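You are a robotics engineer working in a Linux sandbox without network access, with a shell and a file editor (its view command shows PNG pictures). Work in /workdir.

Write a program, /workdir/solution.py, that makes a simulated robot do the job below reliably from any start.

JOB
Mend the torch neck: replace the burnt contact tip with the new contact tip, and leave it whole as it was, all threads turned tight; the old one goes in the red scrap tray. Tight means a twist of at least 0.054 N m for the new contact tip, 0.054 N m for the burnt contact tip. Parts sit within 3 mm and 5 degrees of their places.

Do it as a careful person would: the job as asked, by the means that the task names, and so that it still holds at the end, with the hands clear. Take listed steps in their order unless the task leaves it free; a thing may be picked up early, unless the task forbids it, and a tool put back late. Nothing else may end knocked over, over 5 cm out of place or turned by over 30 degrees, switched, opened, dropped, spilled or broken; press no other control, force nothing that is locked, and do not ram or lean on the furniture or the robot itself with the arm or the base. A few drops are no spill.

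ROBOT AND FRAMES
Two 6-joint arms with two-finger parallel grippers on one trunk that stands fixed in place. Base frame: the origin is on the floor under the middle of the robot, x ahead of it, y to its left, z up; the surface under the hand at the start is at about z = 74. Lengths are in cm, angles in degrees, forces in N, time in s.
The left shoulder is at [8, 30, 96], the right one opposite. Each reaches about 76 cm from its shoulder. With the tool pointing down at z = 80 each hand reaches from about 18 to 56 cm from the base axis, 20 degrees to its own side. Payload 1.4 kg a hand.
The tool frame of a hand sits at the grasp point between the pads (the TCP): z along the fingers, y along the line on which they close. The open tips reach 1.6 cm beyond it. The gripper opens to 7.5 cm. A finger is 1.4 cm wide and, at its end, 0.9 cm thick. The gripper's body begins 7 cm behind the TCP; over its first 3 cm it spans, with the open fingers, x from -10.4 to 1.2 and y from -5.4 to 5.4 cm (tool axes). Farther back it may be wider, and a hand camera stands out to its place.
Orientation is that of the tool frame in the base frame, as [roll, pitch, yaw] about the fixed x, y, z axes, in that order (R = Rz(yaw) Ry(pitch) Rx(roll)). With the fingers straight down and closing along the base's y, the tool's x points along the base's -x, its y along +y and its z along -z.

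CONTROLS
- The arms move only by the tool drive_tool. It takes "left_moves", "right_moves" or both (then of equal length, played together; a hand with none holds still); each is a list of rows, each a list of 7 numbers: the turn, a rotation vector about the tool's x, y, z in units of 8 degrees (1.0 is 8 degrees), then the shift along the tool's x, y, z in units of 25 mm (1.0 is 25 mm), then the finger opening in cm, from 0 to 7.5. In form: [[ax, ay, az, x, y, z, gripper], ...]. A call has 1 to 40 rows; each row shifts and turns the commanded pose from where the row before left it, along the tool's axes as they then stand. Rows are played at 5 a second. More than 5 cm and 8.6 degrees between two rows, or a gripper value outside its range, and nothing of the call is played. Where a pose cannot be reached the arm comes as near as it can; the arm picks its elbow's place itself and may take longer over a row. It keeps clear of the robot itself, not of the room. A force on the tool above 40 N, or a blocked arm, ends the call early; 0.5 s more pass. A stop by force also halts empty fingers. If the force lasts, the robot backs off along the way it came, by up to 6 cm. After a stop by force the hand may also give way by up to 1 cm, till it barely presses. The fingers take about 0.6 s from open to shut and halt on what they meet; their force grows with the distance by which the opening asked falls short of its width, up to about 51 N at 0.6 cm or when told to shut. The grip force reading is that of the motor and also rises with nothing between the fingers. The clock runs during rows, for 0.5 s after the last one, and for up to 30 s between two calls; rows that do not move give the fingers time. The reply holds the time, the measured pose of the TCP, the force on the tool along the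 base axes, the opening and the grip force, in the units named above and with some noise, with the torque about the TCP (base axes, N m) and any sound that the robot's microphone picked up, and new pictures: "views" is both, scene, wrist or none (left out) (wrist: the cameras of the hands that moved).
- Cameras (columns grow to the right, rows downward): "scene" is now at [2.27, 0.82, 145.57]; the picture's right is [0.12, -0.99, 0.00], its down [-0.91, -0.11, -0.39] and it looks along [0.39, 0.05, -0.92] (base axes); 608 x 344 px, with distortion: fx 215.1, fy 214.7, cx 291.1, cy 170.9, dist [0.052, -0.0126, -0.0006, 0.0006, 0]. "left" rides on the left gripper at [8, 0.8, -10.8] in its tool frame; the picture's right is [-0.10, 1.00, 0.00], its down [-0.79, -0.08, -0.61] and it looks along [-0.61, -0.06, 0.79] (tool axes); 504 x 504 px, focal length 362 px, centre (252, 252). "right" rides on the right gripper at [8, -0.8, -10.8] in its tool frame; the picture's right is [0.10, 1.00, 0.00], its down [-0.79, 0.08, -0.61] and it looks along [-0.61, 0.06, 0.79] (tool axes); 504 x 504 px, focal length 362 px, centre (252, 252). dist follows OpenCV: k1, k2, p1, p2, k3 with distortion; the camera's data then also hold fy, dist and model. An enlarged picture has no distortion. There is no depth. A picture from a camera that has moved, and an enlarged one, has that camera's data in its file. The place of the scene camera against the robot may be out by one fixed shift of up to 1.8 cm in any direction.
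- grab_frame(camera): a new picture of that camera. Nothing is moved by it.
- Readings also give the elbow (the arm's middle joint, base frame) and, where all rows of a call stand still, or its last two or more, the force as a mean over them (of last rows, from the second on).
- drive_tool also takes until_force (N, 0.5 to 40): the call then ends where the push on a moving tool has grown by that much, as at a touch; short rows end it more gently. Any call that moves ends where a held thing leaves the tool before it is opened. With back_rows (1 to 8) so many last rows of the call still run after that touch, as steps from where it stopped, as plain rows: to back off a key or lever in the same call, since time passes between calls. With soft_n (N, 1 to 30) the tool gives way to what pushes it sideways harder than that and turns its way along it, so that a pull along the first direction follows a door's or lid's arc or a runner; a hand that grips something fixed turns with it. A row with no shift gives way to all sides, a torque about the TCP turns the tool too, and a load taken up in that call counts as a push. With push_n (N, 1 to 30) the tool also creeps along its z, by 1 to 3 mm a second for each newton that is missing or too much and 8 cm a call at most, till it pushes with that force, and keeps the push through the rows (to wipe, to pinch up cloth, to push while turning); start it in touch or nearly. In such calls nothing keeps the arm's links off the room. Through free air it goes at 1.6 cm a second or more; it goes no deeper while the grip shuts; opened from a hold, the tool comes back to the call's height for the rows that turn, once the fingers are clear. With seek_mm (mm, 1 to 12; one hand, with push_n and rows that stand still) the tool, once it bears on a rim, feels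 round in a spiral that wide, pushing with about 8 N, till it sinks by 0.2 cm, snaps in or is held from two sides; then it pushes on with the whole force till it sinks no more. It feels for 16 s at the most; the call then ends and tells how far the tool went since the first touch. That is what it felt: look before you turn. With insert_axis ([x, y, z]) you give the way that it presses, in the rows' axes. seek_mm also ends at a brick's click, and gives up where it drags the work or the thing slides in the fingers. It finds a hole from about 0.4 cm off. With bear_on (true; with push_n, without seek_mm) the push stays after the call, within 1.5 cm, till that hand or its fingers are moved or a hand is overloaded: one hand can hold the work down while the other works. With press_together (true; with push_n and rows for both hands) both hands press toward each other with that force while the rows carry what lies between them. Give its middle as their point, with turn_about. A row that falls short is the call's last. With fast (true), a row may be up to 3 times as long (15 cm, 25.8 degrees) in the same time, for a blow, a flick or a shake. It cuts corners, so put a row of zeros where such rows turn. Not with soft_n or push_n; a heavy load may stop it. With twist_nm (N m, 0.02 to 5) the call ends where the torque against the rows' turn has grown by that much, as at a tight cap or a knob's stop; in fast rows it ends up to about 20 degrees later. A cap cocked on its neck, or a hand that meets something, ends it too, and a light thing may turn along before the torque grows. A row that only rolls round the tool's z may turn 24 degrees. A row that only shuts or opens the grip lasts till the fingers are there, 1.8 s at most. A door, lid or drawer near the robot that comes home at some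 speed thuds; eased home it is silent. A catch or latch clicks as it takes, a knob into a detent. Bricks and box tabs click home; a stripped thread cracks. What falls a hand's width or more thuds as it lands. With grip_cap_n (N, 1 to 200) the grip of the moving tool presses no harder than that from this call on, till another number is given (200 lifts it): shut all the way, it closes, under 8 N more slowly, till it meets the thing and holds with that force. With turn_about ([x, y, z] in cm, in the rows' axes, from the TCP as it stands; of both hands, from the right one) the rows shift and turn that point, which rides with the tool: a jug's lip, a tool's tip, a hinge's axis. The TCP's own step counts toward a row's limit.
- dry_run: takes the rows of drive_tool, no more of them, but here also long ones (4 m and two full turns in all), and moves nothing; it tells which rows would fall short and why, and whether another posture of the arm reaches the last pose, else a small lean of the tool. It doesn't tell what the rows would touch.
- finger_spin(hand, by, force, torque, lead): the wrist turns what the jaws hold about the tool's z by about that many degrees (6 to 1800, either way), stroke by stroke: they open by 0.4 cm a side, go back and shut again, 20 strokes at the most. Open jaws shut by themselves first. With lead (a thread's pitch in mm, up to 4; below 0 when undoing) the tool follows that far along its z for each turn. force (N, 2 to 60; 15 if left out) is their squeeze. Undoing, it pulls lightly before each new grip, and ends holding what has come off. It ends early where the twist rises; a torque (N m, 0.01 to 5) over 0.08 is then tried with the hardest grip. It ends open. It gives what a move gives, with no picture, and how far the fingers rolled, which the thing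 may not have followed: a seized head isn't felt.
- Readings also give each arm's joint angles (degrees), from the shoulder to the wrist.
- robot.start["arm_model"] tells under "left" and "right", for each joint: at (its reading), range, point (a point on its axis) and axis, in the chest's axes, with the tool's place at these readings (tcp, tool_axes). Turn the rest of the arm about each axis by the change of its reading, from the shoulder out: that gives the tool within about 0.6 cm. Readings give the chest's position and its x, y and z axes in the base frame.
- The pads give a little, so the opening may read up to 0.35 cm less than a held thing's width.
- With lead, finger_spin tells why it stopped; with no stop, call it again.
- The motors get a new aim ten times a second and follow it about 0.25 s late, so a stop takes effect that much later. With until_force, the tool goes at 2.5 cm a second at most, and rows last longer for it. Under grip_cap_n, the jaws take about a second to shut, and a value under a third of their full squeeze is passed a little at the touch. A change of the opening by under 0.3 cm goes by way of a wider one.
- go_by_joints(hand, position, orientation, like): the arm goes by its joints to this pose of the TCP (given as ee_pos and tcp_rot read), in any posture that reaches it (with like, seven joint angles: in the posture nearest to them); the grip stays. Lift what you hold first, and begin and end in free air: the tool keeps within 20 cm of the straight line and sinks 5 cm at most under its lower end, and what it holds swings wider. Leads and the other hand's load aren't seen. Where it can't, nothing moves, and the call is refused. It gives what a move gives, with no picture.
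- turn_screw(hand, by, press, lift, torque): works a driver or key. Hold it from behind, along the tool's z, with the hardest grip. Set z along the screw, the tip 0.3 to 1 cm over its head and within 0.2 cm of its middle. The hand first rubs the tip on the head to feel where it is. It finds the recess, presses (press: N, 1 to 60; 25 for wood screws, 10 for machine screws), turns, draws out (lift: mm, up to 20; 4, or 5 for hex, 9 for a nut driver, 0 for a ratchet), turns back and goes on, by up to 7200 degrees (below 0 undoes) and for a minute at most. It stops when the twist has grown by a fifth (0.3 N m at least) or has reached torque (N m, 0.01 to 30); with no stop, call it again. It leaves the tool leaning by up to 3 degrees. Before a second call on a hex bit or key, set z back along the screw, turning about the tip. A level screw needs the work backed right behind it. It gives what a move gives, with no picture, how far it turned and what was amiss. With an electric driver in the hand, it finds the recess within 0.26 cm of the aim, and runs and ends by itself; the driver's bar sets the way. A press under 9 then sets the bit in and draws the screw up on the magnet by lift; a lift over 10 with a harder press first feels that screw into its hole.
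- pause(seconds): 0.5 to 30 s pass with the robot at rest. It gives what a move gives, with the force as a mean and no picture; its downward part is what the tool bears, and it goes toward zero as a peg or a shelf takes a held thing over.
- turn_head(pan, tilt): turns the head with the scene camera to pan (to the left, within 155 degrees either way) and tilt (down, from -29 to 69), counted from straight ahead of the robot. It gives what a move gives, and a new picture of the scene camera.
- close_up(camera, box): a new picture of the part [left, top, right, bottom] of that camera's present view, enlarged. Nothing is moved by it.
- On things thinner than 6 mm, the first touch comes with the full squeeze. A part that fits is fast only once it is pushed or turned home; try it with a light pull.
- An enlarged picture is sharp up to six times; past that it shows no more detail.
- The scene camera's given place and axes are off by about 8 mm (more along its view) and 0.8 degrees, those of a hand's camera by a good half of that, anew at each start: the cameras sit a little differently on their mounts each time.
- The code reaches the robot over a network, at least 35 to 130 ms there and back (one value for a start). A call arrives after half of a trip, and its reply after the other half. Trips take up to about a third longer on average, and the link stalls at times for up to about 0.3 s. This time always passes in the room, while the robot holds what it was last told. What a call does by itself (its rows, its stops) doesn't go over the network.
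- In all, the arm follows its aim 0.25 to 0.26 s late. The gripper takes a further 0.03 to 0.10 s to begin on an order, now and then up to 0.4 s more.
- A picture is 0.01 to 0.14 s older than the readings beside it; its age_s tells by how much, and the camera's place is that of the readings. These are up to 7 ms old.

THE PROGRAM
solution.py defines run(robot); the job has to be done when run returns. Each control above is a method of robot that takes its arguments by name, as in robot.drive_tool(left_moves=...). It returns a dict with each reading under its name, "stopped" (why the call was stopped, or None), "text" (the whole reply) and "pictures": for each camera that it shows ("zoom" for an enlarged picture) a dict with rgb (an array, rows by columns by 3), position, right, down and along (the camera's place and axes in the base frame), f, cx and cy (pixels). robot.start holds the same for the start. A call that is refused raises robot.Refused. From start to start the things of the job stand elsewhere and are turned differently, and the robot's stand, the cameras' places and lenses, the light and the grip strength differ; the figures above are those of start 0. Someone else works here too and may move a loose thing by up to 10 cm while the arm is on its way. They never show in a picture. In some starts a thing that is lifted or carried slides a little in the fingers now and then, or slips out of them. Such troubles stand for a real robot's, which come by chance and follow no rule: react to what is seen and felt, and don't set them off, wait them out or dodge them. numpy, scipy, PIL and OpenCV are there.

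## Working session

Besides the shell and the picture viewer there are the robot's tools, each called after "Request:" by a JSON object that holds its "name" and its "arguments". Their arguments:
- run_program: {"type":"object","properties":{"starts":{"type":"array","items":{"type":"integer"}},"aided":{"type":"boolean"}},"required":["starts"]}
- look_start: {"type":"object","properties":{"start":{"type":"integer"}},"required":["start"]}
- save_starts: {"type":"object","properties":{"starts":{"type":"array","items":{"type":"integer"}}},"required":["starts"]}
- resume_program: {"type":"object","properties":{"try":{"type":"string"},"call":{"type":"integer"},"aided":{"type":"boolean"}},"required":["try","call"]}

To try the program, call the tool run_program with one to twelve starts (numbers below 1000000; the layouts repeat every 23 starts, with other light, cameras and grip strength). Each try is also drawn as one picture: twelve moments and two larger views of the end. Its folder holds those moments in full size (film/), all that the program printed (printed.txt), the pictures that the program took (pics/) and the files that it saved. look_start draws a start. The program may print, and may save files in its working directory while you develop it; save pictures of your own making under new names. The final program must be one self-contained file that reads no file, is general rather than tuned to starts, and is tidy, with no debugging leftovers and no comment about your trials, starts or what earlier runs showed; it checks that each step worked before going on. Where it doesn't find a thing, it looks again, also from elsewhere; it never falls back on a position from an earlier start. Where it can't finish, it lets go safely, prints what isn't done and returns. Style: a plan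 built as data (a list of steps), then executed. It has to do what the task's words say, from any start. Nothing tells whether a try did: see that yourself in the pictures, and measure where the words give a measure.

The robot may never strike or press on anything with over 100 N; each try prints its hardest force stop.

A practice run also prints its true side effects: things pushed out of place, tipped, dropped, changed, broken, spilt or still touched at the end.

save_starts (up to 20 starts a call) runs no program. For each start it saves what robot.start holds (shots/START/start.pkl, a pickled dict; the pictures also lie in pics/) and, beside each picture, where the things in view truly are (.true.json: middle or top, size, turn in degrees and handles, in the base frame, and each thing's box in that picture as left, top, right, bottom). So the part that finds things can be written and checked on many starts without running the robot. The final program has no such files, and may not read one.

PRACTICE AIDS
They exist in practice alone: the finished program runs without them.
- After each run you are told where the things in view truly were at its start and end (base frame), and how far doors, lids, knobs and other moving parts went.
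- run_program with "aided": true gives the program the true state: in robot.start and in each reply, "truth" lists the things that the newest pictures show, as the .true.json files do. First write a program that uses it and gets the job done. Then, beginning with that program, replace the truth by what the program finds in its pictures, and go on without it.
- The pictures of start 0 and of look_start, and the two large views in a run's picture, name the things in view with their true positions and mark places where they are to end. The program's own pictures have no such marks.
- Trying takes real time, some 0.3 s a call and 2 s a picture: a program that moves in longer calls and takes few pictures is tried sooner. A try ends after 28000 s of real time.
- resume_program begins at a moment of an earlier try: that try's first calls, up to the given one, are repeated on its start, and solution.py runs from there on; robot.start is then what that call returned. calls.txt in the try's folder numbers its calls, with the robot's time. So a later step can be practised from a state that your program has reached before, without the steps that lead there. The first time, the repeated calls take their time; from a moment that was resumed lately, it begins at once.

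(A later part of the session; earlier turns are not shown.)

```bash
cd /workdir; sed -n 380,710p src/f_job.py
```

```text
        return height if np.linalg.norm((middle - base)[:2]) < 0.7 else None

    # -- fitting a part to the neck

    def mouth(self):
        """Where the hand camera sees the middle of the holder's top; if that is out of view, a tip in it tells."""
        neck, marks = self.bench.neck, [(HOLDER, brass, 0)] + [(TIP, copper, SEAT_HEIGHT)] * self.tight
        for shape, colour, height in marks:
            found = self.hand.sight(shape, colour, Sighting(neck + height * UP, UP), 0.8, 1.5)
            if found is not None and np.linalg.norm(found.origin - neck - height * UP) < 1.2:
                return found.at(shape.middle) + (MOUTH_HEIGHT - height - shape.middle) * UP
        raise Trouble("the tip's holder is not to be seen")

    def line_up(self, yaw, height):
        """Hold the part upright with its foot at a height over the holder's top. Returns the middle of that top."""
        hand, tolerance = self.hand, (0.2, 0.2, 0.3, 2, 8)
        for _ in range(3):
            if not hand.check_hold():
                raise Trouble("the %s can't be made out in the fingers" % hand.part.name)
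            mouth = self.mouth()
            target = upright(hand.hold, mouth + height * UP, yaw)
            miss = np.abs(hand.miss(target, hand.hold.origin, tolerance)[0]).max()
            if miss > 2.5:
                hand.slide(target, 0.4)
            if hand.settle(target, hand.hold.origin, tolerance) < 1.3 and miss < 2.5:
                break
        return mouth

    def peck(self, aim, yaw, depth):
        """Lower the held part onto a point, aiming `depth` below it. Returns the tool's pose before that."""
        hand, foot = self.hand, self.hand.hold.origin
        way, step = hand.shoulder_way(foot)
        over = hand.tool(hand.trace([upright(hand.hold, aim, yaw)])[0] + 0.6 * step)
        hand.settle(over, foot, (0.06, 0.06, 0.25, 1.2, 8), 8, way)
        over = hand.tool()
        hand.bob(foot, aim[2] - depth)
        hand.feel()
        return over

    def feel_in(self, yaw, depth, sunk, aside):
        """Peck at the holder's top till the held part's foot goes `sunk` deeper than it does on the rim; a first
        peck `aside` gauges that rim. Returns the point at which the foot went in."""
        hand = self.hand
        mouth = self.line_up(yaw, 0.8)
        aim, rests = mouth + aside * heading(yaw + 90), []
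        for shift in PECKS:
            over = self.peck(aim, yaw, depth)
            level = apply(hand.tool(), hand.hold.origin)[2]
            rim = np.median([apply(tool, hand.hold.origin)[2] for tool in rests] or [mouth[2] - 0.25])
            note("peck", aim=aim - mouth, foot=apply(hand.tool(), hand.hold.origin) - mouth, rim=round(rim - mouth[2], 2), force=hand.force)
            if level < rim - sunk and (rests or not aside):
                return aim
            rests.append(hand.tool())
            hand.check_hold()
            # A picture tells little along the camera's ray; that the foot rests on the rim makes up for it.
            foot = apply(hand.tool(), hand.hold.origin)
            off, along = foot - self.mouth(), unit(foot - hand.camera()[:3, 3])
            note("off", seen=off, along=along)
            if off[2] < -sunk - 0.08 and np.linalg.norm(off[:2]) < 0.2:    # a part that slides in the fingers spoils the gauge
                return aim
            off -= along * off[2] * along[2] / (along[2] ** 2 + 0.07)
            start = apply(over, hand.hold.origin)
            aim = start + hand.shoulder_way(hand.hold.origin)[0] * (mouth - start)[2]
            aim[:2] += shift * unit(along[:2]) - off[:2]
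            hand.bob(hand.hold.origin, foot[2] + 0.75)
        raise Trouble("the %s does not go over the holder's top" % hand.part.name)

    def bring_to_neck(self, part, height):
        """Fetch a part and hold it over the neck. Returns the span of yaws that is open to the hand."""
        self.offers = self.offers + 1 if self.hand.part is part else 1
        self.fetch(part)
        hand = self.hand
        yaws = self.yaws_at_neck(hand, part, hand.hold) if hand.check_hold() and self.offers <= 3 else None
        if yaws is None:
            self.put_down()
            raise Trouble("the %s has to be gripped anew" % part.name)
        hand.go(upright(hand.hold, self.bench.neck + height * UP, yaws[1]))
        hand.anchor()
        return yaws

    # -- the steps

    def calibrate(self):
        self.hand.calibrate()

    def take_nozzle_off(self):
        self.fetch(self.bench.nozzle)
        self.hand.check_hold()
        self.put_down()

    def make_room(self):
        """Drag the cramped part into the open; failing that, move the nozzle, which may hide or block it."""
        part, nozzle = self.cramped, self.bench.nozzle
        self.cramped, part.tried = None, []
        if part.place is not None and self.drag(part):
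            return
        if part is not nozzle and nozzle.place is not None and not self.bench.on_neck(nozzle):
            before = nozzle.middle()
            if part.place is None or np.linalg.norm(part.middle() - before) < 12:
                self.fetch(nozzle)
                self.hand.check_hold()
                self.put_down([before] + ([] if part.place is None else [part.middle()]))

    def unscrew(self):
        hand, burnt = self.hand, self.bench.burnt
        start, degrees = self.reach_for_tip(1)
        for _ in range(MOST_STROKES):
            self.stroke(burnt, start, degrees, 200)
            self.thread += degrees
            tool = hand.tool()
            if hand.comes_free():
                hold = Sighting(self.bench.neck + (MOUTH_HEIGHT - 0.3) * UP, UP).moved(np.linalg.inv(tool))
                hand.part, hand.hold, burnt.place = burnt, hold, None
                hand.slide(shifted(tool, 3.5 * UP), 0.5)
                return hand.feel()
            self.stroke_back(start, degrees)
        raise Trouble("the burnt tip does not come loose")

    def scrap(self):
        bench, burnt = self.bench, self.bench.burnt
        if self.hand.part is not burnt:
            self.scrapped = burnt.place is not None and bench.in_tray(burnt.middle())
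            if self.scrapped:
                return
            self.fetch(burnt)
        hand = self.hand
        for _ in range(2):
            tray, target = bench.tray, self.way_into_tray()
            if np.abs(hand.miss(shifted(target, HOVER * UP), HELD, (1.2, 1.2, 1.2, 5, 10))[0]).max() > 1:
                hand.go(shifted(target, HOVER * UP))
                self.look_at_tray()
        hand.anchor()
        for height in (4, 0):
            if np.linalg.norm((bench.tray - tray)[:3, 3]) > 1.5:
                raise Trouble("the scrap tray has moved")
            hand.slide(shifted(target, height * UP), 0.6)
            self.look_at_tray()
        if not bench.in_tray(apply(hand.tool(), hand.hold.at(burnt.shape.middle)), margin=1.5):
            raise Trouble("the scrap tray has moved")
        hand.let_go(HOVER)
        picture = hand.snap()
        note("hand", arm=hand, picture=picture)
        bench.find_tray(picture)
        self.scrapped = any(bench.in_tray(guesses[0].at(burnt.shape.middle)) for guesses in bench.candidates(burnt, picture))
        if not self.scrapped:
            self.survey()
            self.scrapped = burnt.place is None or bench.in_tray(burnt.middle())

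    def way_into_tray(self):
        """The tool pose in which the held part is let go, as near the middle of the tray's floor as can be."""
        hand = self.hand
        for across, height, along in itertools.product((0, -1.3, 1.3), (0.3, 1.5), (0, -2.5, 2.5)):
            point = apply(self.bench.tray, [along, across, TRAY_FLOOR + height])
            way = next(hand.ways_down(point, [15, -8, 0, 8, 22, 30, 38, 45, 52], HOVER), None)
            if way is not None:
                note("tray_way", along=along, height=height, yaw=round(way[0] - hand.bearing(point)), lean=way[1])
                return hand.laid(point, *way)
        self.put_down()
        raise Trouble("the scrap tray is out of the %s hand's reach" % hand.side)

    def look_at_tray(self):
        self.hand.feel()
        if not self.bench.find_tray(self.hand.snap()):
            picture = self.robot.close_up(camera="scene", box=self.box)["pictures"]["zoom"]
            if not self.bench.find_tray(dict(picture, camera=camera_pose(picture), cast=self.picture["cast"])):
                raise Trouble("the scrap tray is not to be seen")

    def start_tip(self):
        new = self.bench.new
        low, high = self.bring_to_neck(new, 5.5)
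        hand = self.hand
        for _ in range(3):
            self.feel_in(high, depth=0.7, sunk=0.14, aside=0.45)
            hand.anchor()
            hand.follow(hand.arc(shifted(hand.tool(), -0.35 * UP), self.bench.neck, low - high, -STROKE_RISE))
            note("turned", foot=apply(hand.tool(), hand.hold.origin) - self.bench.neck, force=hand.force)
            hand.feel()
            if not hand.comes_free():
                break
            hand.slide(shifted(hand.tool(), 1.5 * UP), 0.4)
            hand.feel()
            hand.go(upright(hand.hold, self.bench.neck + 5 * UP, high))
        else:
            raise Trouble("the new tip does not take the thread")
        new.place = Sighting(self.bench.neck + SEAT_HEIGHT * UP, UP)
        hand.let_go(4)
        if self.height_on_neck(new, MOUTH_HEIGHT - 0.4) is None:
            new.place = None
            raise Trouble("the new tip did not stay in the holder")

    def tighten(self):
        """Turn till the tip sits on its shoulder and the pads slip on it against more than the twist that is asked."""
        hand, new = self.hand, self.bench.new
        start, degrees = self.reach_for_tip(-1)
        twists = []
        for count in range(1, MOST_STROKES):
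            twists.append(self.stroke(new, start, degrees, CLUTCH_GRIP))
            self.stroke_back(start, degrees)
            if count * abs(degrees) > self.thread and count > 2 and min(twists[-2:]) > TIGHT_TWIST + 0.04:
                height = self.height_on_neck(new, SEAT_HEIGHT)
                if height is not None and height < SEAT_HEIGHT + 0.2:
                    self.tight = True
                    return hand.let_go()
        raise Trouble("the new tip does not come tight")

    def set_nozzle(self):
        """Set the nozzle over the holder. A hand that holds it from the side is too soft to push it home, and lets go."""
        nozzle = self.bench.nozzle
        yaw = self.bring_to_neck(nozzle, 8)[1]
        hand = self.hand
        hand.slide(upright(hand.hold, self.line_up(yaw, 4.1) + 0.9 * UP, yaw), 0.4)
        foot = self.feel_in(yaw, depth=1.4, sunk=0.5, aside=0) + (LOOSE_HEIGHT - MOUTH_HEIGHT) * UP
        nozzle.place = Sighting(foot, UP)
        if lean_of(hand.hold) > 42:
            hand.slide(upright(hand.hold, foot + 0.4 * UP, yaw), 0.25)
            hand.let_go(HOVER)

    def push_nozzle(self):
        bench, nozzle = self.bench, self.bench.nozzle
        if self.hand.part is not nozzle:
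            hand, yaw, lean = self.hover_at(nozzle)
            hand.close_in(nozzle, yaw, lean)
        hand, home = self.hand, np.r_[nozzle.place.origin[:2], bench.neck[2]]
        target = upright(hand.hold, home, hand.yaw())
        aims = hand.led(hand.line(target, 0.25))
        pushes = [aims[-1] + force * hand.per_newton(hand.hold.origin) for force in range(2, 33, 2)]
        aims += [aim for aim in pushes if np.linalg.norm((hand.tool(aim) - target)[:3, 3]) < LONGEST_LEAD]
        snapped = False
        for first in range(0, len(aims), 2):
            hand.send(aims[first:first + 2])
            note("push", foot=apply(hand.tool(), hand.hold.origin) - home, force=hand.force, tilt=np.degrees(hand.hold.moved(hand.tool()).axis[:2]))
            if snapped or hand.force[2] > 32:
                break
            snapped = "snap" in hand.reply["text"] and (apply(hand.tool(), hand.hold.origin) - home)[2] < 0.6
        hand.anchor()
        if hand.comes_free():
            raise Trouble("the nozzle does not snap on")
        nozzle.place = Sighting(bench.neck, UP)
        hand.let_go(HOVER)
        height = self.height_on_neck(nozzle, 0)
        if height is None or height > (0.25 if snapped else 0.12):
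            raise Trouble("the nozzle is not home")
        self.closed = True

    def withdraw(self):
        for hand in self.hands:
            hand.rest()

    # -- after trouble

    def recover(self):
        """Get the hand clear, keeping only a part that is loose in it, and look at the bench anew."""
        hand = self.hand
        if hand is None:
            return
        hand.read(self.robot.pause(seconds=1.0))
        hand.anchor()
        part = hand.part
        if part is not None and hand.opening > 0.5:
            part.place = hand.hold.moved(hand.tool())
            if not self.bench.on_neck(part) or hand.comes_free():
                by_neck = np.linalg.norm(part.place.origin - self.bench.neck - 4 * UP) < 5.5
                lift = max(0, (self.bench.neck[2] + 8 if by_neck else TABLE + 5) - part.place.origin[2])
                part.place = None
                return hand.slide(shifted(hand.tool(), lift * UP), 0.5)
        elif part is not None:
            part.place = hand.part = None
        if hand.grip < 1 or hand.clearance(hand.q) < 2:
            hand.let_go(4)
        self.look_at_neck()
        self.survey()


Step = collections.namedtuple("Step", "name act done")
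PLAN = [
    Step("find the torch neck and the scrap tray", Job.look_round, lambda job: job.hand is not None),
    Step("calibrate the hand on the neck", Job.calibrate, lambda job: job.hand.calibrated),
    Step("take the nozzle off", Job.take_nozzle_off,
         lambda job: job.tight or not (job.bench.on_neck(job.bench.nozzle) or job.hand.part is job.bench.nozzle)),
    Step("make room to grip a cramped part", Job.make_room, lambda job: job.cramped is None),
    Step("unscrew the burnt tip", Job.unscrew, lambda job: not job.bench.on_neck(job.bench.burnt)),
    Step("put the burnt tip in the scrap tray", Job.scrap, lambda job: job.scrapped),
    Step("start the new tip in its thread", Job.start_tip, lambda job: job.bench.on_neck(job.bench.new)),
    Step("screw the new tip tight", Job.tighten, lambda job: job.tight),
    Step("set the nozzle on the neck", Job.set_nozzle, lambda job: job.bench.on_neck(job.bench.nozzle)),
    Step("push the nozzle home", Job.push_nozzle, lambda job: job.closed),
    Step("draw the hands clear", Job.withdraw, lambda job: all(hand.resting() for hand in job.hands)),
]
# What is left to do when a step of the plan can't be finished.
RETREAT = [
    Step("put down what the hand holds", Job.put_down, lambda job: job.hand is None or job.hand.part is None),
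    PLAN[-1],
]


def attempt(job, act):
    """Whether an action went through; whatever stops it, the hand must not be left where it is."""
    try:
        act(job)
    except Exception as trouble:
        print("Trouble:", trouble)
        note("TROUBLE", what=trouble if isinstance(trouble, Trouble) else "CRASH " + traceback.format_exc())
        return False
    return True


def carry_out(job, plan):
    """Keep taking the first step that is not done. Returns whether all of them got done."""
    tries = collections.Counter()
    while True:
        step = next((step for step in plan if not step.done(job)), None)
        if step is None:
            return True
        tries[step] += 1
        if tries[step] > ATTEMPTS:
            return False
        note("STEP", name=step.name)
        if not attempt(job, step.act):
            attempt(job, Job.recover)


def run(robot):
    job = Job(robot)
    if carry_out(job, PLAN):
        print("Done: the new tip is tight, the nozzle is on, and the burnt tip is in the scrap tray.")
    else:
        carry_out(job, RETREAT)
        print("Not done:", "; ".join(step.name for step in PLAN if job.hand is None or not step.done(job)))
```

```bash
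cd /workdir; cat src/c_fit.py src/d_eye.py
```

```text
# ---------------------------------------------------------------- seeing turned parts

class Shape:
    """A turned part as (radius, height) outlines: its solid, and the edges and colour that show."""

    def __init__(self, solid, sides, rings, painted, middle):
        self.solid, self.sides, self.rings = np.array(solid), sides, rings
        self.painted, self.middle = np.array(painted), middle
        self.radius, self.length = self.solid.max(0)

    def edges(self, origin, axis):
        """Points, tangents and outward marks of the edges that a camera at (0, 0, 0) sees."""
        height = -origin @ axis
        toward = -origin - height * axis
        distance = np.linalg.norm(toward)
        frame = np.array([toward / distance, np.cross(axis, toward / distance), axis])
        points, tangents = [], []
        for (r0, h0), (r1, h1), count in self.sides:
            slope = (r1 - r0) / (h1 - h0)
            cos = np.clip((r0 + slope * (height - h0)) / distance, -1, 1)
            share = (np.arange(count) + 0.5) / count
            for sin in np.sqrt(1 - cos ** 2) * np.array([1, -1]):
                radius = r0 + (r1 - r0) * share
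                points.append(np.c_[radius * cos, radius * sin, h0 + (h1 - h0) * share])
                tangents.append(np.tile([slope * cos, slope * sin, 1], (count, 1)))
        for radius, level, count in self.rings:
            phase = (np.arange(count) + 0.5) * 2 * np.pi / count
            points.append(np.c_[radius * np.cos(phase), radius * np.sin(phase), np.full(count, level)])
            tangents.append(np.c_[-np.sin(phase), np.cos(phase), np.zeros(count)])
        points, tangents = np.vstack(points), np.vstack(tangents)
        along = np.r_[np.arange(0.02, 0.6, 0.04), np.arange(0.6, 8, 0.15)]
        rays = points[:, None] + unit([distance, 0, height] - points)[:, None] * along[:, None]
        wall = np.interp(rays[..., 2], self.solid[:, 1], self.solid[:, 0], left=-1, right=-1)
        seen = ~(np.hypot(rays[..., 0], rays[..., 1]) < wall - 0.006).any(1)
        return origin + points @ frame, tangents @ frame, seen

    def hull(self, origin, axis, outline=None):
        """Circles of points round the part."""
        outline = self.solid if outline is None else outline
        x = unit(np.cross(axis, [0.3, 0.2, 0.9] if abs(axis[2]) < 0.8 else [1.0, 0, 0]))
        phase = np.linspace(0, 2 * np.pi, 24, endpoint=False)[:, None]
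        circle = np.cos(phase) * x + np.sin(phase) * np.cross(axis, x)
        return origin + outline[:, 1, None, None] * axis + outline[:, 0, None, None] * circle

    def mask(self, picture, origin, axis, size, offset=(0, 0), outline=None):
        mask = np.zeros(size, np.uint8)
        circles = (pixel(picture, self.hull(origin, axis, self.painted if outline is None else outline)) + offset) * 16
        for a, b in zip(circles, circles[1:]):
            cv2.fillConvexPoly(mask, cv2.convexHull(np.vstack([a, b]).astype(np.int32)), 1, shift=4)
        return mask


NECK = Shape(solid=[(1.236, -1.6), (1.24, 0), (1.24, 4.383), (0.694, 6.9)],
             sides=[((1.236, -1.45), (1.236, -0.1), 8), ((1.24, 0.1), (1.24, 4.383), 28), ((1.24, 4.383), (0.694, 6.9), 18)],
             rings=[(0.694, 6.9, 40), (0.465, 6.9, 40), (1.24, 0, 40), (1.236, -1.59, 40), (1.24, 1.515, 40)],
             painted=[(1.24, 0), (1.24, 4.383), (0.694, 6.9)], middle=3.5)
NOZZLE = Shape(NECK.solid[1:], NECK.sides[1:], NECK.rings[:3] + NECK.rings[4:], NECK.painted, 3.5)
HOLDER = Shape(solid=[(1.236, -1.6), (1.236, 0), (0.909, 0.001), (0.909, 1.07), (0.69, 1.526), (0.69, 3.136), (0.648, 3.195)],
               sides=[((1.236, -1.5), (1.236, -0.1), 14), ((0.909, 0.1), (0.909, 1.07), 10), ((0.909, 1.07), (0.69, 1.526), 3),
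                      ((0.69, 1.6), (0.69, 3.1), 16)],
               rings=[(1.236, -1.6, 44), (1.236, 0, 30), (0.909, 0.002, 40), (0.69, 2.29, 30)],
               painted=[(0.909, 0), (0.909, 1.07), (0.69, 1.526), (0.69, 3.17)], middle=1.2)
TIP = Shape(solid=[(0.38, 0), (0.38, 0.799), (0.588, 0.8), (0.588, 2.72), (0.236, 4.2)],
            sides=[((0.588, 0.9), (0.588, 2.72), 20), ((0.588, 2.72), (0.236, 4.2), 16)],
            rings=[(0.588, 0.8, 48), (0.06, 4.2, 12), (0.236, 4.2, 24)],
            painted=[(0.38, 0), (0.38, 0.799), (0.6, 0.8), (0.6, 2.7), (0.25, 4.2)], middle=2.4)


def balanced(picture):
    """The picture's colours with the cast taken out; most of what is seen is grey."""
    return cv2.GaussianBlur(picture["rgb"].astype(np.float32) / picture["cast"], (0, 0), 0.7)


def colour_cast(rgb):
    sample = rgb[::3, ::3].reshape(-1, 3).astype(np.float32)
    sample = sample[(sample.mean(1) > 50) & (sample.max(1) < 245)]
    return np.median(sample / sample.mean(1, keepdims=True), 0).astype(np.float32)


def ramp(x, low, high):
    return np.clip((x - low) / (high - low), 0, 1)


def warm(picture, low, high, strength=0.3):
    """How surely each pixel has a warm hue between low and high (0 is red, 1 is yellow)."""
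    red, green, blue = cv2.split(balanced(picture))
    hue = (green - blue) / np.maximum(red - blue, 1)
    strong = ramp((red - blue) / (red + 12), strength - 0.1, strength + 0.1)
    return strong * ramp(hue, low - 0.05, low + 0.05) * ramp(-hue, -high - 0.05, -high + 0.05)


def copper(picture):
    return warm(picture, 0.15, 0.56)


def brass(picture):
    return warm(picture, 0.55, 0.9)


def tray_red(picture):
    return warm(picture, -0.2, 0.15, 0.45)


def plate_blue(picture):
    red, _, blue = cv2.split(balanced(picture))
    return ramp((blue - red) / (blue + 12), 0.2, 0.36)


def sooty(picture):
    brightness = balanced(picture).max(2)
    return ramp(-brightness / np.percentile(brightness, 70), -0.62, -0.48) * (1 - tray_red(picture)) * (1 - plate_blue(picture))


def blobs(colour, gap=1):
    """The pixels (column, row) of each patch of a colour; patches less than `gap` apart count as one."""
    mask = (colour > 0.5).astype(np.uint8)
    labels = cv2.connectedComponents(cv2.dilate(mask, np.ones((gap, gap), np.uint8)))[1] * mask
    sizes = np.bincount(labels.ravel())
    return [np.argwhere(labels == k)[:, ::-1] for k in range(1, len(sizes)) if sizes[k] > 25]


def match(shape, picture, colour, origin, axis, reach):
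    """Shift a part's expected outline onto the colour in the picture. Returns its origin and a score."""
    best, pad = (origin, -1.0), 160
    padded = cv2.copyMakeBorder(colour.astype(np.float32), pad, pad, pad, pad, cv2.BORDER_CONSTANT)
    centre = origin + shape.middle * axis
    for scale in (1.0, 0.93, 1.07):
        place = centre * scale - shape.middle * axis
        outline = pixel(picture, shape.hull(place, axis, shape.painted)).reshape(-1, 2)
        rim = max(2, int(0.2 * shape.painted[:, 0].max() * 2 * picture["f"] / centre[2]))
        corner = np.floor(outline.min(0)).astype(int) - rim - 1
        size = np.ceil(outline.max(0)).astype(int) + rim + 1 - corner
        if centre[2] < 3 or (size >= np.array(padded.shape[::-1])).any():
            continue
        inside = shape.mask(picture, place, axis, size[::-1], -corner)
        around = cv2.dilate(inside, cv2.getStructuringElement(cv2.MORPH_ELLIPSE, (2 * rim + 1,) * 2)) - inside
        score = cv2.matchTemplate(padded, (inside / inside.sum() - 0.8 * around / around.sum()).astype(np.float32), cv2.TM_CCORR)
        rows, columns = np.indices(score.shape)
        shift = np.stack([columns, rows], -1) - pad - corner
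        away = np.linalg.norm(shift, axis=-1) / (reach * picture["f"] / centre[2])
        at = np.unravel_index(np.argmax(np.where(away < 1, score - 0.1 * away ** 2, -9)), score.shape)
        if away[at] < 1 and score[at] > best[1]:
            found = ray(picture, pixel(picture, centre) + shift[at]) * centre[2] * scale
            best = (found - shape.middle * axis, float(score[at]))
    return best


def nearest_edges(image, pixels, normals, reach):
    """Offset along each normal of the likeliest edge, and its strength."""
    along = np.arange(-reach - 3, reach + 3.01, 0.5)
    profile = 0
    for side in (-1.5, 0, 1.5):
        at = (pixels[:, None] + normals[:, None] * along[:, None] + side * (normals[:, None, ::-1] * [1, -1])).astype(np.float32)
        profile = profile + cv2.remap(image, at[..., 0], at[..., 1], cv2.INTER_LINEAR, borderMode=cv2.BORDER_REPLICATE) / 3
    slope = 2 * np.linalg.norm(gaussian_filter1d(profile, max(1.6, reach / 3), axis=1, order=1), axis=2)
    peak = (slope >= np.roll(slope, 1, 1)) & (slope > np.roll(slope, -1, 1)) & (np.abs(along) <= reach)
    score = np.where(peak, np.sqrt(slope) * np.exp(-0.75 * (along / reach) ** 2), 0)
    rows, at = np.arange(len(pixels)), np.clip(score.argmax(1), 1, len(along) - 2)
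    before, top, after = slope[rows, at - 1], slope[rows, at], slope[rows, at + 1]
    offset = along[at] + 0.5 * np.clip(0.5 * (before - after) / np.minimum(before - 2 * top + after, -1e-6), -1, 1)
    return offset, np.where(score.max(1) > 0, top, 0)


class Sighting:
    """A part's pose in a camera's frame, and the share of its edges that were found there."""

    def __init__(self, origin, axis, quality=0.0):
        self.origin, self.axis, self.quality = origin, axis, quality

    def moved(self, frame):
        return Sighting(apply(frame, self.origin), frame[:3, :3] @ self.axis, self.quality)

    def at(self, height):
        return self.origin + height * self.axis

    def frame(self):
        """A frame with its z along the axis and its y as near as can be to the outer frame's y."""
        x = np.cross([0, 1, 0], self.axis)
        x = unit(x if np.linalg.norm(x) > 0.1 else np.cross(UP, self.axis))
        return pose(np.c_[x, np.cross(self.axis, x), self.axis], self.origin)

    def standing(self):
        return self.axis[2] > 0.7


def fit_edges(shape, picture, image, origin, axis, expected, doubt, hidden, reaches):
    """Pull a part's edges onto those of the picture; `doubt` (degrees) ties its axis to the expected one."""
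    size = np.array(image.shape[1::-1])
    quality = 0.0
    for reach in reaches:
        points, tangents, seen = shape.edges(origin, axis)
        pixels = pixel(picture, points)
        seen &= (pixels > 4).all(1) & (pixels < size - 5).all(1) & ~hidden(points)
        if seen.sum() < 20:
            return Sighting(origin, axis, 0.0)
        points, tangents, pixels = points[seen], tangents[seen], pixels[seen]
        normals = unit(pixel(picture, points + 1e-3 * tangents) - pixels)[:, ::-1] * [-1, 1]
        offset, strength = nearest_edges(image, pixels, normals, reach)
        trust = np.minimum(1, strength / 5) * (strength > 1.2)
        centre = origin + shape.middle * axis
        push = np.c_[normals, -(normals * points[:, :2]).sum(1) / points[:, 2]] * picture["f"] / points[:, 2:]
        first = unit(np.cross(axis, centre))
        swings = np.array([first, np.cross(axis, first)])
        jacobian = np.c_[push, np.cross(points - centre, push) @ swings.T]
        noise = max(0.45, reach / 5)
        tie = np.diag([0.05, 0.05, 0.05, 0, 0]) + np.diag([0, 0, 0, 1, 1]) * (3 * noise / math.radians(doubt)) ** 2
        wanted = np.r_[0, 0, 0, swings @ np.cross(axis, expected)]
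        step = np.zeros(5)
        for spread in (3, 2, 1, 1, 1):
            weight = trust / (1 + ((offset - jacobian @ step) / (noise * spread)) ** 2)
            step = np.linalg.solve(jacobian.T @ (jacobian * weight[:, None]) + tie, jacobian.T @ (weight * offset) + tie @ wanted)
        axis = turn(step[3:] @ swings) @ axis
        origin = centre + step[:3] - shape.middle * axis
        quality = float(np.mean((strength > 1.2) * np.exp(-0.5 * ((offset - jacobian @ step) / 0.8) ** 2)))
    return Sighting(origin, axis, quality)


def fit(shape, picture, origin, axis, doubt, hidden):
    """The best of several edge fits that start round a guess."""
    red, green, blue = cv2.split(picture["rgb"].astype(np.float32))
    image = np.dstack([(red + green + blue) * 0.233, red - blue, (red + blue) / 2 - green])
    centre = origin + shape.middle * axis
    first = unit(np.cross(axis, centre))
    fits = []
    for scale, tilt, reach in [(1, 0, 5), (1, 0, 18), (1, 1, 10), (1, -1, 10), (0.96, 0, 10), (1.04, 0, 10)]:
        guess = turn(first * math.radians(tilt * min(doubt, 5))) @ axis
        reaches = [r for r in (18, 14, 10, 10, 7, 7, 5, 5, 3, 3, 2.5, 2.5) if r <= reach]
        fits.append(fit_edges(shape, picture, image, centre * scale - shape.middle * guess, guess, axis, doubt, hidden, reaches))
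    return max(fits, key=lambda found: found.quality)



def spot(shape, picture, colour):
    """Poses in the room, standing or lying on the bench, in which a part would explain a patch of its colour.
    For each patch a list of them, the likeliest first; the quality is the overlap with the patch."""
    to_camera, patches = np.linalg.inv(picture["camera"]), []
    for blob in blobs(colour):
        middle, guesses = blob.mean(0), []
        for axis in [UP] + [heading(yaw) for yaw in range(0, 360, 6)]:
            level = TABLE + (shape.middle if axis[2] else shape.radius)
            guess = Sighting(ground(picture, middle, level) - shape.middle * axis, axis)
            seen = guess.moved(to_camera)
            span = shape.length * picture["f"] / max(seen.at(shape.middle)[2], 8)
            if np.ptp(blob, axis=0).max() > 1.4 * span or len(blob) < 0.05 * span ** 2:
                continue
            size = int(3 * span)
            mask = shape.mask(picture, seen.origin, seen.axis, (size, size), size / 2 - middle)
            if not mask.any():
                continue
            centre = np.argwhere(mask).mean(0)[::-1]
            columns, rows = np.clip(np.rint(blob - middle + centre), 0, size - 1).astype(int).T
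            shared = mask[rows, columns].sum()
            origin = ground(picture, middle - centre + size / 2, level) - shape.middle * axis
            guesses.append(Sighting(origin, axis, shared / (len(blob) + mask.sum() - shared) + 0.1 * axis[2]))
        if guesses:
            patches.append(sorted(guesses, key=lambda guess: -guess.quality))
    return patches


# ---------------------------------------------------------------- the bench

NECK_HEIGHT = 10.4     # of the nozzle's foot over the bench; the heights below are counted from that foot
MOUTH_HEIGHT = 3.2     # where the holder's threaded bore opens
SEAT_HEIGHT = 2.4      # the foot of a tip that is screwed home
LOOSE_HEIGHT = 0.5     # the foot of a nozzle that has not been pushed home
TRAY_SIZE = np.array([6.5, 4.5, 2.8])
TRAY_FLOOR = 0.4
# Boxes (two corners, rounding) in a frame that has its origin under the neck and its x toward the clamp.
FIXTURE = [((2.3, -3.8, 0), (13.7, 3.8, 1.2), 0), ((6, -1.6, 0), (16, 1.6, 6), 0),
           ((0, -0.8, 2.8), (7, 0.8, 5.2), 0.7), ((-0.8, -0.8, 4), (0.8, 0.8, 9), 0.7),
           ((-1.25, -1.25, 8), (1.25, 1.25, 11.6), 1.1), ((-0.7, -0.7, 10), (0.7, 0.7, 13.7), 0.6),
           ((-18, -1.6, 0), (-10, 1.6, 0.8), 0), ((-16, -1.6, 0), (-12, 1.6, 1.4), 0)]
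TRAY_WALLS = [((-6.5, -4.5, 0), (6.5, -3.9, 2.8), 0), ((-6.5, 3.9, 0), (6.5, 4.5, 2.8), 0),
              ((-6.5, -4.5, 0), (-5.9, 4.5, 2.8), 0), ((5.9, -4.5, 0), (6.5, 4.5, 2.8), 0)]
# The leaflet, in a frame at the lower edge of its large blue drawing: x up its slope, z out of its face.
LEAFLET = [((-3, -12.5, -6), (30, 30, 0), 0)]
LEAFLET_SLOPE = 54
# The top view of the bench: its corner (x, y), the size of a cell, and the number of cells.
MAP_CORNER, MAP_CELL, MAP_CELLS = np.array([10.0, -48.0]), 0.25, (300, 384)


class Part:
    """A loose part. `place` is its pose in the room, or None while it is in the hand or lost."""

    def __init__(self, name, shape, colour, grip):
        self.name, self.shape, self.colour, self.grip = name, shape, colour, grip
        self.place = None
        self.likely = []        # places at which the head sees something like the part
        self.doubted = False    # whether it has been reached for in vain
        self.tried = []         # the grips of those tries
        self.turned = 0.0       # by how much it has been turned about the upright in putting it down

    def middle(self):
        return self.place.at(self.shape.middle)


def box_distances(points, frame, boxes):
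    """How far each point is from the nearest of some boxes; less than 0 inside one."""
    local, nearest = (points - frame[:3, 3]) @ frame[:3, :3], np.inf
    for low, high, rounding in boxes:
        out = np.maximum(low - local, local - high) + rounding
        nearest = np.minimum(nearest, np.sqrt((np.maximum(out, 0) ** 2).sum(1)) + np.minimum(out.max(1), 0) - rounding)
    return nearest


def cell_of(points):
    cells = np.rint((np.asarray(points)[..., :2] - MAP_CORNER) / MAP_CELL).astype(int)
    return np.clip(cells, 0, np.subtract(MAP_CELLS, 1))


def top_view(picture, image, level):
    """An image laid onto a level plane, as a map of the bench; 0 where the picture does not reach."""
    cells = np.moveaxis(np.indices(MAP_CELLS), 0, -1) * MAP_CELL + MAP_CORNER
    points = apply(np.linalg.inv(picture["camera"]), np.dstack([cells, np.full(MAP_CELLS, level)]))
    points[..., 2] = np.maximum(points[..., 2], 0.1)
    at = np.clip(pixel(picture, points), -9, 9999).astype(np.float32)
    return cv2.remap(image.astype(np.float32), at[..., 0], at[..., 1], cv2.INTER_LINEAR)


def rectangle(picture, blob, level):
    """Middle, length, width and yaw of the rectangle round a patch that lies at this level."""
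    centre, (a, b), yaw = cv2.minAreaRect(ground(picture, blob, level)[:, :2].astype(np.float32))
    return np.r_[centre, level], max(a, b), min(a, b), yaw + (90 if b > a else 0)


class Bench:
    """What is known of the things on the bench, and how far points are from them."""

    def __init__(self):
        self.neck = self.fixture = self.tray = self.leaflet = None
        self.nozzle = Part("nozzle", NOZZLE, copper, 2.4)
        self.burnt = Part("burnt tip", TIP, sooty, 2.35)
        self.new = Part("new tip", TIP, copper, 2.35)
        self.parts = [self.nozzle, self.burnt, self.new]

    def on_neck(self, part):
        if part.place is None or part.place.origin[2] < self.neck[2] - 1.5:
            return False
        return np.linalg.norm((part.place.origin - self.neck)[:2]) < 0.8

    def in_tray(self, point, margin=0.0):
        return (np.abs(apply(np.linalg.inv(self.tray), point)[:2]) < TRAY_SIZE[:2] - margin).all()

    def distances(self, points, skip=()):
        """How far each point is from the nearest thing; the bench top itself is left out."""
        solids = [(self.fixture, FIXTURE), (self.tray, TRAY_WALLS), (self.leaflet, LEAFLET)]
        for part in self.parts:
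            if part.place is not None and part not in skip:
                r = part.shape.radius
                solids.append((part.place.frame(), [((-r, -r, -0.2), (r, r, part.shape.length + 0.1), 0.8 * r)]))
        known = [box_distances(points, frame, boxes) for frame, boxes in solids if frame is not None]
        return functools.reduce(np.minimum, known, np.full(len(points), np.inf))

    # -- finding things in a picture

    def find_neck(self, picture):
        """The neck is where a copper nozzle stands over the end of a blue plate."""
        best, colour, to_camera = 0.35, copper(picture), np.linalg.inv(picture["camera"])
        for blob in blobs(plate_blue(picture), 15):
            centre, length, width, yaw = rectangle(picture, blob, TABLE + 0.8)
            for way in (yaw, yaw + 180) if 9.5 < length < 12.5 and 2.8 < width < 8.7 else ():
                foot = centre - 8 * heading(way) + (NECK_HEIGHT - 0.8) * UP
                guess = Sighting(foot, UP).moved(to_camera)
                origin, score = match(NOZZLE, picture, colour, guess.origin, guess.axis, 3.0)
                score -= 0.1 * abs(width - 7.3)
                if score > best:
                    middle = pixel(picture, origin + NOZZLE.middle * guess.axis)
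                    best, self.neck = score, ground(picture, middle, foot[2] + NOZZLE.middle) - NOZZLE.middle * UP
                    self.fixture = flat_pose(self.neck, way)
        note("neck", neck=self.neck, score=best)
        return self.neck is not None

    def find_leaflet(self, picture):
        """The leaflet shows by the nearest of the long blue strips in its drawings."""
        strips = [rectangle(picture, blob, TABLE + 2.3) for blob in blobs(plate_blue(picture))]
        strips = [s for s in strips if 11.5 < s[1] < 15.5 and 2.2 < s[2] < 5.5
                  and np.linalg.norm(apply(np.linalg.inv(self.fixture), s[0]) - [8, 0, 0]) > 7]
        if strips:
            centre, _, width, yaw = min(strips, key=lambda strip: np.linalg.norm(strip[0][:2]))
            yaw += 90 if heading(yaw + 90) @ centre > 0 else -90
            slope = turn(UP * math.radians(yaw)) @ turn([0, -math.radians(LEAFLET_SLOPE), 0])
            self.leaflet = pose(slope, centre - width / 2 * heading(yaw))

    def find_tray(self, picture):
        """Lay the tray's outline over the red in the picture; what is dark may hide a part of it."""
        red = tray_red(picture)
        evidence = top_view(picture, red - (1 - red) * (1 - sooty(picture)), TABLE + 1.5)
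        evidence = cv2.GaussianBlur(evidence, (0, 0), 0.7 / MAP_CELL)
        cells = (np.moveaxis(np.indices((65, 65)), 0, -1) - 32) * MAP_CELL
        best, tray = 0.4, None
        for yaw in range(0, 180, 5):
            inside = (np.abs(cells @ flat_pose(UP, yaw)[:2, :2]) < TRAY_SIZE[:2]).all(2).astype(np.float32)
            score = cv2.filter2D(evidence, -1, inside / inside.sum(), borderType=cv2.BORDER_CONSTANT)
            at = np.unravel_index(np.argmax(score), score.shape)
            if score[at] > best:
                best, tray = score[at], flat_pose(MAP_CORNER + np.array(at) * MAP_CELL, yaw)
        note("tray", tray=tray if tray is None else np.r_[tray[:2, 3], yaw_of(tray[:3, 0])], score=best)
        self.tray = self.tray if tray is None else tray
        return tray is not None

    def candidates(self, part, picture, colour=None):
        """The patches of a picture that may be this part, loose on the bench; the likeliest first."""
        colour, patches = part.colour(picture) if colour is None else colour, []
        mounted = [(other.shape, other.place) for other in self.parts if self.on_neck(other)]
        for shape, place in [(HOLDER, Sighting(self.neck, UP))] + mounted:
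            seen = place.moved(np.linalg.inv(picture["camera"]))
            if seen.at(shape.length)[2] > 3:
                mask = shape.mask(picture, seen.origin, seen.axis, colour.shape, outline=shape.solid)
                colour = colour * (1 - cv2.dilate(mask, np.ones((3, 3), np.uint8)))
        for guesses in spot(part.shape, picture, colour):
            middle = guesses[0].at(part.shape.middle)
            if guesses[0].quality > 0.4 and np.linalg.norm(middle - self.neck) < 40:
                if not self.drawn(picture, middle) and not self.screened(picture, middle):
                    patches.append(guesses)
        return sorted(patches, key=lambda guesses: -guesses[0].quality)

    def screened(self, picture, point):
        """Whether what seems to lie at a point is a piece of the fixture in front of it."""
        line = np.linspace(point, picture["camera"][:3, 3], 150)
        return box_distances(line[line[:, 2] > TABLE + 1.6], self.fixture, FIXTURE).min() < -0.45

    def drawn(self, picture, point):
        """Whether what seems to lie at a point is a drawing in the leaflet."""
        if self.leaflet is None:
            return False
        eye, end = apply(np.linalg.inv(self.leaflet), [picture["camera"][:3, 3], point])
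        if end[2] > 0.3 or eye[2] < 1:
            return False
        return LEAFLET[0][0][1] < (eye + (end - eye) * eye[2] / (eye[2] - end[2]))[1] < LEAFLET[0][1][1]

    def bare(self, picture):
        """A map of how far each place of the bench is from the nearest edge or thing."""
        rgb = cv2.GaussianBlur(balanced(picture), (0, 0), 0.8)
        grey = rgb.mean(2)
        slope = np.hypot(*np.gradient(np.log(grey + 10)))
        plain = (slope < 0.025) & (np.ptp(rgb, axis=2) < 0.2 * grey) & (grey > 0.55 * np.median(grey))
        labels = cv2.connectedComponents((top_view(picture, plain, TABLE) > 0.5).astype(np.uint8), connectivity=4)[1]
        near = labels[tuple(cell_of([self.neck + 10 * heading(yaw) for yaw in range(0, 360, 5)]).T)]
        bench = labels == np.bincount(near, near > 0).argmax()
        return cv2.distanceTransform(bench.astype(np.uint8), cv2.DIST_L2, 5) * MAP_CELL
```

```bash
cd /workdir; cat src/dbg.py src/z_dev.py src/z_lay.py src/z_drop.py; cat tools/sum.sh tools/build.sh tools/final.sh; cat tmp/r3.py; echo; cat tmp/r4.py; ls runs | tail -40
```

```text
import pickle, atexit, traceback
np.set_printoptions(precision=2, suppress=True, linewidth=180)
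LOG = []
LOGF = open("log.txt", "w")
def log(*a):
    print(*a, file=LOGF, flush=True)
def dump():
    pickle.dump(LOG, open("log.pkl", "wb"))
def note(kind, **k):
    arm = k.pop("arm", None)
    if arm is not None:
        k.update(side=arm.side, q=arm.q.copy(), slack=arm.slack.copy(), errors=arm.errors.copy(), opening=arm.opening, camera=arm.camera(), eye=arm.eye(), t=arm.reply["t"])
    for n in list(k):
        if isinstance(k[n], Sighting): k[n] = (k[n].origin, k[n].axis, k[n].quality)
        if isinstance(k[n], Shape): k[n] = [a for a, b in globals().items() if b is k[n]][0]
    if "picture" in k:
        k["picture"] = dict(k["picture"]); k["picture"]["rgb"] = cv2.imencode(".png", k["picture"]["rgb"], [cv2.IMWRITE_PNG_COMPRESSION, 1])[1]
    if "what" in k: k["what"] = str(k["what"])
    k["kind"] = kind; k["call"] = CALLS[0]; LOG.append(k)
    if kind == "sight":
        f = Sighting(*k["found"]); w = f.moved(k["camera"]); h = f.moved(k["eye"])
        log(f"#{CALLS[0]} t{k['t']:.0f} sight {k['shape']} q{f.quality:.2f} s{k['score']:.2f} room", w.origin, np.degrees(w.axis[:2]).round(1), "tool", h.origin, np.degrees(h.axis[:2]).round(1))
    elif kind == "calibrate":
        log("calibrate", k["errors"], "rms %.2f" % np.sqrt(np.mean(k["rest"] ** 2)))
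    elif kind == "finger":
        log("finger", k["opening"], k["ray"], np.array(k["widths"]))
    else:
        log(f"#{CALLS[0]} t{CALLS[1]:.0f}", kind, *[f"{a}={b}" for a, b in k.items() if a not in ("kind", "call", "picture", "q", "slack", "errors", "camera", "eye", "side")])
CALLS = [0, 0]
SEEN = {}
def watch(things):
    for t in things:
        if "centre" in t and ("tip" in t["name"] or "nozzle" in t["name"] or "tray" in t["name"]):
            now = np.r_[t["centre"], t["tilt"] / 10]
            if t["name"] not in SEEN or np.abs(now - SEEN[t["name"]]).max() > 0.15:
                SEEN[t["name"]] = now; log(f"#{CALLS[0]}   TRUE", t["name"], t["centre"], "tilt", t["tilt"], "yaw", t["yaw"])
class Spy:
    def __init__(s, robot):
        s._r = robot; s.start = robot.start; s.Refused = robot.Refused
    def __getattr__(s, name):
        f = getattr(s._r, name)
        def g(**k):
            r = f(**k); CALLS[0] += 1; CALLS[1] = r.get("t", CALLS[1])
            if r.get("truth"): watch(r["truth"])
            if name not in ("close_up", "grab_frame"):
                odd = [l for l in r["text"].split("\n") if not l.startswith(("t:", "left_", "right_", "chest", "head", "right joints", "left joints"))]
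                LOG.append(dict(kind="call", call=CALLS[0], name=name, args=k, reply={a: b for a, b in r.items() if a not in ("pictures", "text", "truth")}))
                if odd or r["stopped"]: log(f"#{CALLS[0]} !!", name, r["stopped"], odd)
            return r
        return g
def state(arm, tag=""):
    T = arm.tool()
    log(f"#{CALLS[0]} t{arm.reply['t']:.0f} {tag}", T[:3, 3], "lag", (arm.q - arm.aim).round(1) if arm.aim is not None else None, "f", arm.force, "m", arm.moment, "o", arm.opening, arm.reply[arm.side + "_grasp_force"])
def truth(r, name):
    for t in r.get("truth", []):
        if t["name"] == name and "centre" in t: return np.array(t["centre"])



_run = run
def run(robot):
    try: _run(Spy(robot))
    finally: dump()


# dev set-up: the first time the nozzle is put down, it is tilted before the fingers open, so that it comes to lie
import random as _random
_let_go, _laid = Hand.let_go, []
def _tilted(self, back=5.0):
    if self.part is self.bench.nozzle and not _laid and apply(self.tool(), self.hold.origin)[2] < TABLE + 3:
        _laid.append(1)
        rng = _random.Random(repr(self.robot.start["left_ee_pos"]))
        tool, foot = self.tool(), apply(self.tool(), self.hold.origin)
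        for yaw in rng.sample(range(0, 360, 20), 18):
            target = shifted(swung(tool, foot, heading(yaw) * math.radians(33)), 0.75 * UP)
            if self.solve(target, self.q) is not None and self.room(target, 4.7, [self.part]) > 0.6:
                self.anchor(); self.slide(shifted(tool, 0.75 * UP), 0.5); self.slide(target, 0.5)
                self.fingers(7.0); log("HOOK tilted", yaw)
                break
    return _let_go(self, back)
Hand.let_go = _tilted


# dev hook: let a part fall in the middle of a carry
import random as _random, hashlib as _hash
_H = {}
def _arm_hook(robot):
    rng = _random.Random(_hash.md5(repr((robot.start["left_ee_pos"], robot.start["right_ee_pos"], SALT)).encode()).hexdigest())
    _H.update(rng=rng, name=rng.choice(NAMES), skip=0, left=1)
    if _H["name"] == "nozzle": _H["skip"] = rng.choice([0, 1])
    log("HOOK plan", _H["name"], _H["skip"])
_travel = Hand.travel
def _hooked(self, goal):
    if self.part is not None and self.part.name == _H["name"] and _H["left"]:
        if _H["skip"]:
            _H["skip"] -= 1
        else:
            _H["left"] -= 1
            follow = self.follow
            def cut(path):
                del self.follow
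                near = [i + 1 for i, q in enumerate(path) if np.linalg.norm((self.tool(q)[:3, 3] - self.bench.neck)[:2]) < 4.5]
                k = _H["rng"].choice(near) if near and NEAR else _H["rng"].randrange(1, len(path) + 1)
                aims = self.led(path)[:k]
                grips = [0.0] * len(aims); grips[-1] = 4.0
                self.send(aims + aims[-1:] * 2, grips + [4.0, 4.0])
                self.fingers(0, 5)
                log("HOOK dropped", self.part.name, k, len(path), self.tool()[:3, 3])
                self.feel()
            self.follow = cut
    return _travel(self, goal)
Hand.travel = _hooked
_run2 = run
def run(robot):
    _arm_hook(robot); _run2(robot)
SALT, NAMES, NEAR = 2, ["nozzle", "burnt tip", "new tip", "new tip"], False
#!/bin/bash
# sum.sh RUNPREFIX : short summary of every try
for d in /workdir/runs/$1_start*; do echo "== $(basename $d) $(grep -E '^(Done|Not done)' $d/printed.txt | cut -c1-60) $(tail -1 $d/log.txt | cut -d' ' -f1-2)"; grep -E "TROUBLE|ELSEWHERE|thud|crack|stopped|HOOK${2:+|$2}" $d/log.txt | grep -v "TROUBLE what=the .* arm stopped" | cut -c1-150; done
#!/bin/bash
# build.sh file... : dev build with debug hooks
cd /workdir; cat src/a_base.py src/dbg.py src/b_arm.py src/c_fit.py src/d_eye.py $(ls src/e_hand.py src/f_job.py 2>/dev/null) "$@" > solution.py; python3 -m py_compile solution.py
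#!/bin/bash
# final.sh : the finished program, without the notes
cd /workdir; cat src/head.py src/a_base.py src/b_arm.py src/c_fit.py src/d_eye.py src/e_hand.py src/f_job.py | grep -vE '^\s*note\(' | python3 -c "
import sys,re
s=re.sub(r'\n{4,}','\n\n\n',sys.stdin.read()).rstrip()+'\n'
open('solution.py','w').write(s)"; python3 -m py_compile solution.py; grep -n "note(" solution.py; wc solution.py
import sys,glob,re;sys.path[:0]=['/workdir/tmp','/workdir/tools','/workdir']
from rj import *
np.set_printoptions(precision=1,suppress=True,linewidth=200)
J=Job(fake(0))
for f in sorted(glob.glob('/workdir/runs/0[34]*/log.pkl')):
    run=f.split('/')[-2]
    if int(run[:3])<38: continue
    L=load(run);pc={e['call'] for e in L if e['kind']=='push'};T={}
    out=[]
    for e in L:
        if e['kind']!='call':continue
        k,r=e['args'],e['reply']
        if e['name']=='go_by_joints': T[k['hand']]=pose(Rotation.from_euler('xyz',k['orientation'],degrees=True).as_matrix(),k['position'])
        for h in J.hands:
            side=h.side
            if side+'_moves' not in k: continue
            M=pose(Rotation.from_euler('xyz',r[side+'_tcp_rot'],degrees=True).as_matrix(),r[side+'_ee_pos'])
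            for row in k[side+'_moves']: T[side]=T[side]@pose(turn(np.radians(np.array(row[:3])*8)),np.array(row[3:6])*2.5)
            if e['call'] in pc or (e['call']-1 in pc and r['stopped']):
                q=np.array(r[side+'_joint angles'])[JOINTS];a=h.invert(T[side],q)
                out.append((e['call'],round(angle(M[:3,2],-UP)),round(np.linalg.norm((T[side]-M)[:3,3]),1),round(np.degrees(np.linalg.norm(turn_vector(T[side][:3,:3].T@M[:3,:3]))),1),None if a is None else round((a-q)[3],1),r[side+'_force'][2],'SNAP' if 'snap' in str(r.get('heard','')) else '',(r['stopped'] or '')[-40:]))
            if r['stopped']: T[side]=M
    groups=[]
    for o in out:
        if groups and o[0]==groups[-1][-1][0]+1: groups[-1].append(o)
        else: groups.append([o])
    for g in groups: print(run,len(g),*[tuple(float(x) if isinstance(x,np.floating) else x for x in o) for o in g[-3:]])

import sys,time;sys.path[:0]=['/workdir/tmp','/workdir/tools','/workdir']
from rj import *
for call in (485,487,489):
    J,B,L,hold=rebuild('034_start13',call);h=J.hand
    B.new.place=Sighting(B.neck+SEAT_HEIGHT*UP,UP)
    t=h.tool();print(h.side,h.q.round(1),'wrist gap',B.distances(h.wrist(t)).min(),'room',h.room(t,4.7))
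040_start203
040_start205
040_start206
040_start207
040_start211
040_start218
041_start200
041_start201
041_start203
041_start205
041_start207
041_start208
041_start211
041_start218
042_start224
042_start225
042_start226
042_start227
042_start228
042_start229
042_start230
042_start231
042_start232
042_start233
042_start234
042_start235
043_start236
043_start237
043_start238
043_start239
043_start240
043_start241
043_start242
043_start243
043_start244
043_start245
043_start246
043_start247
044_start236
044_start240
```

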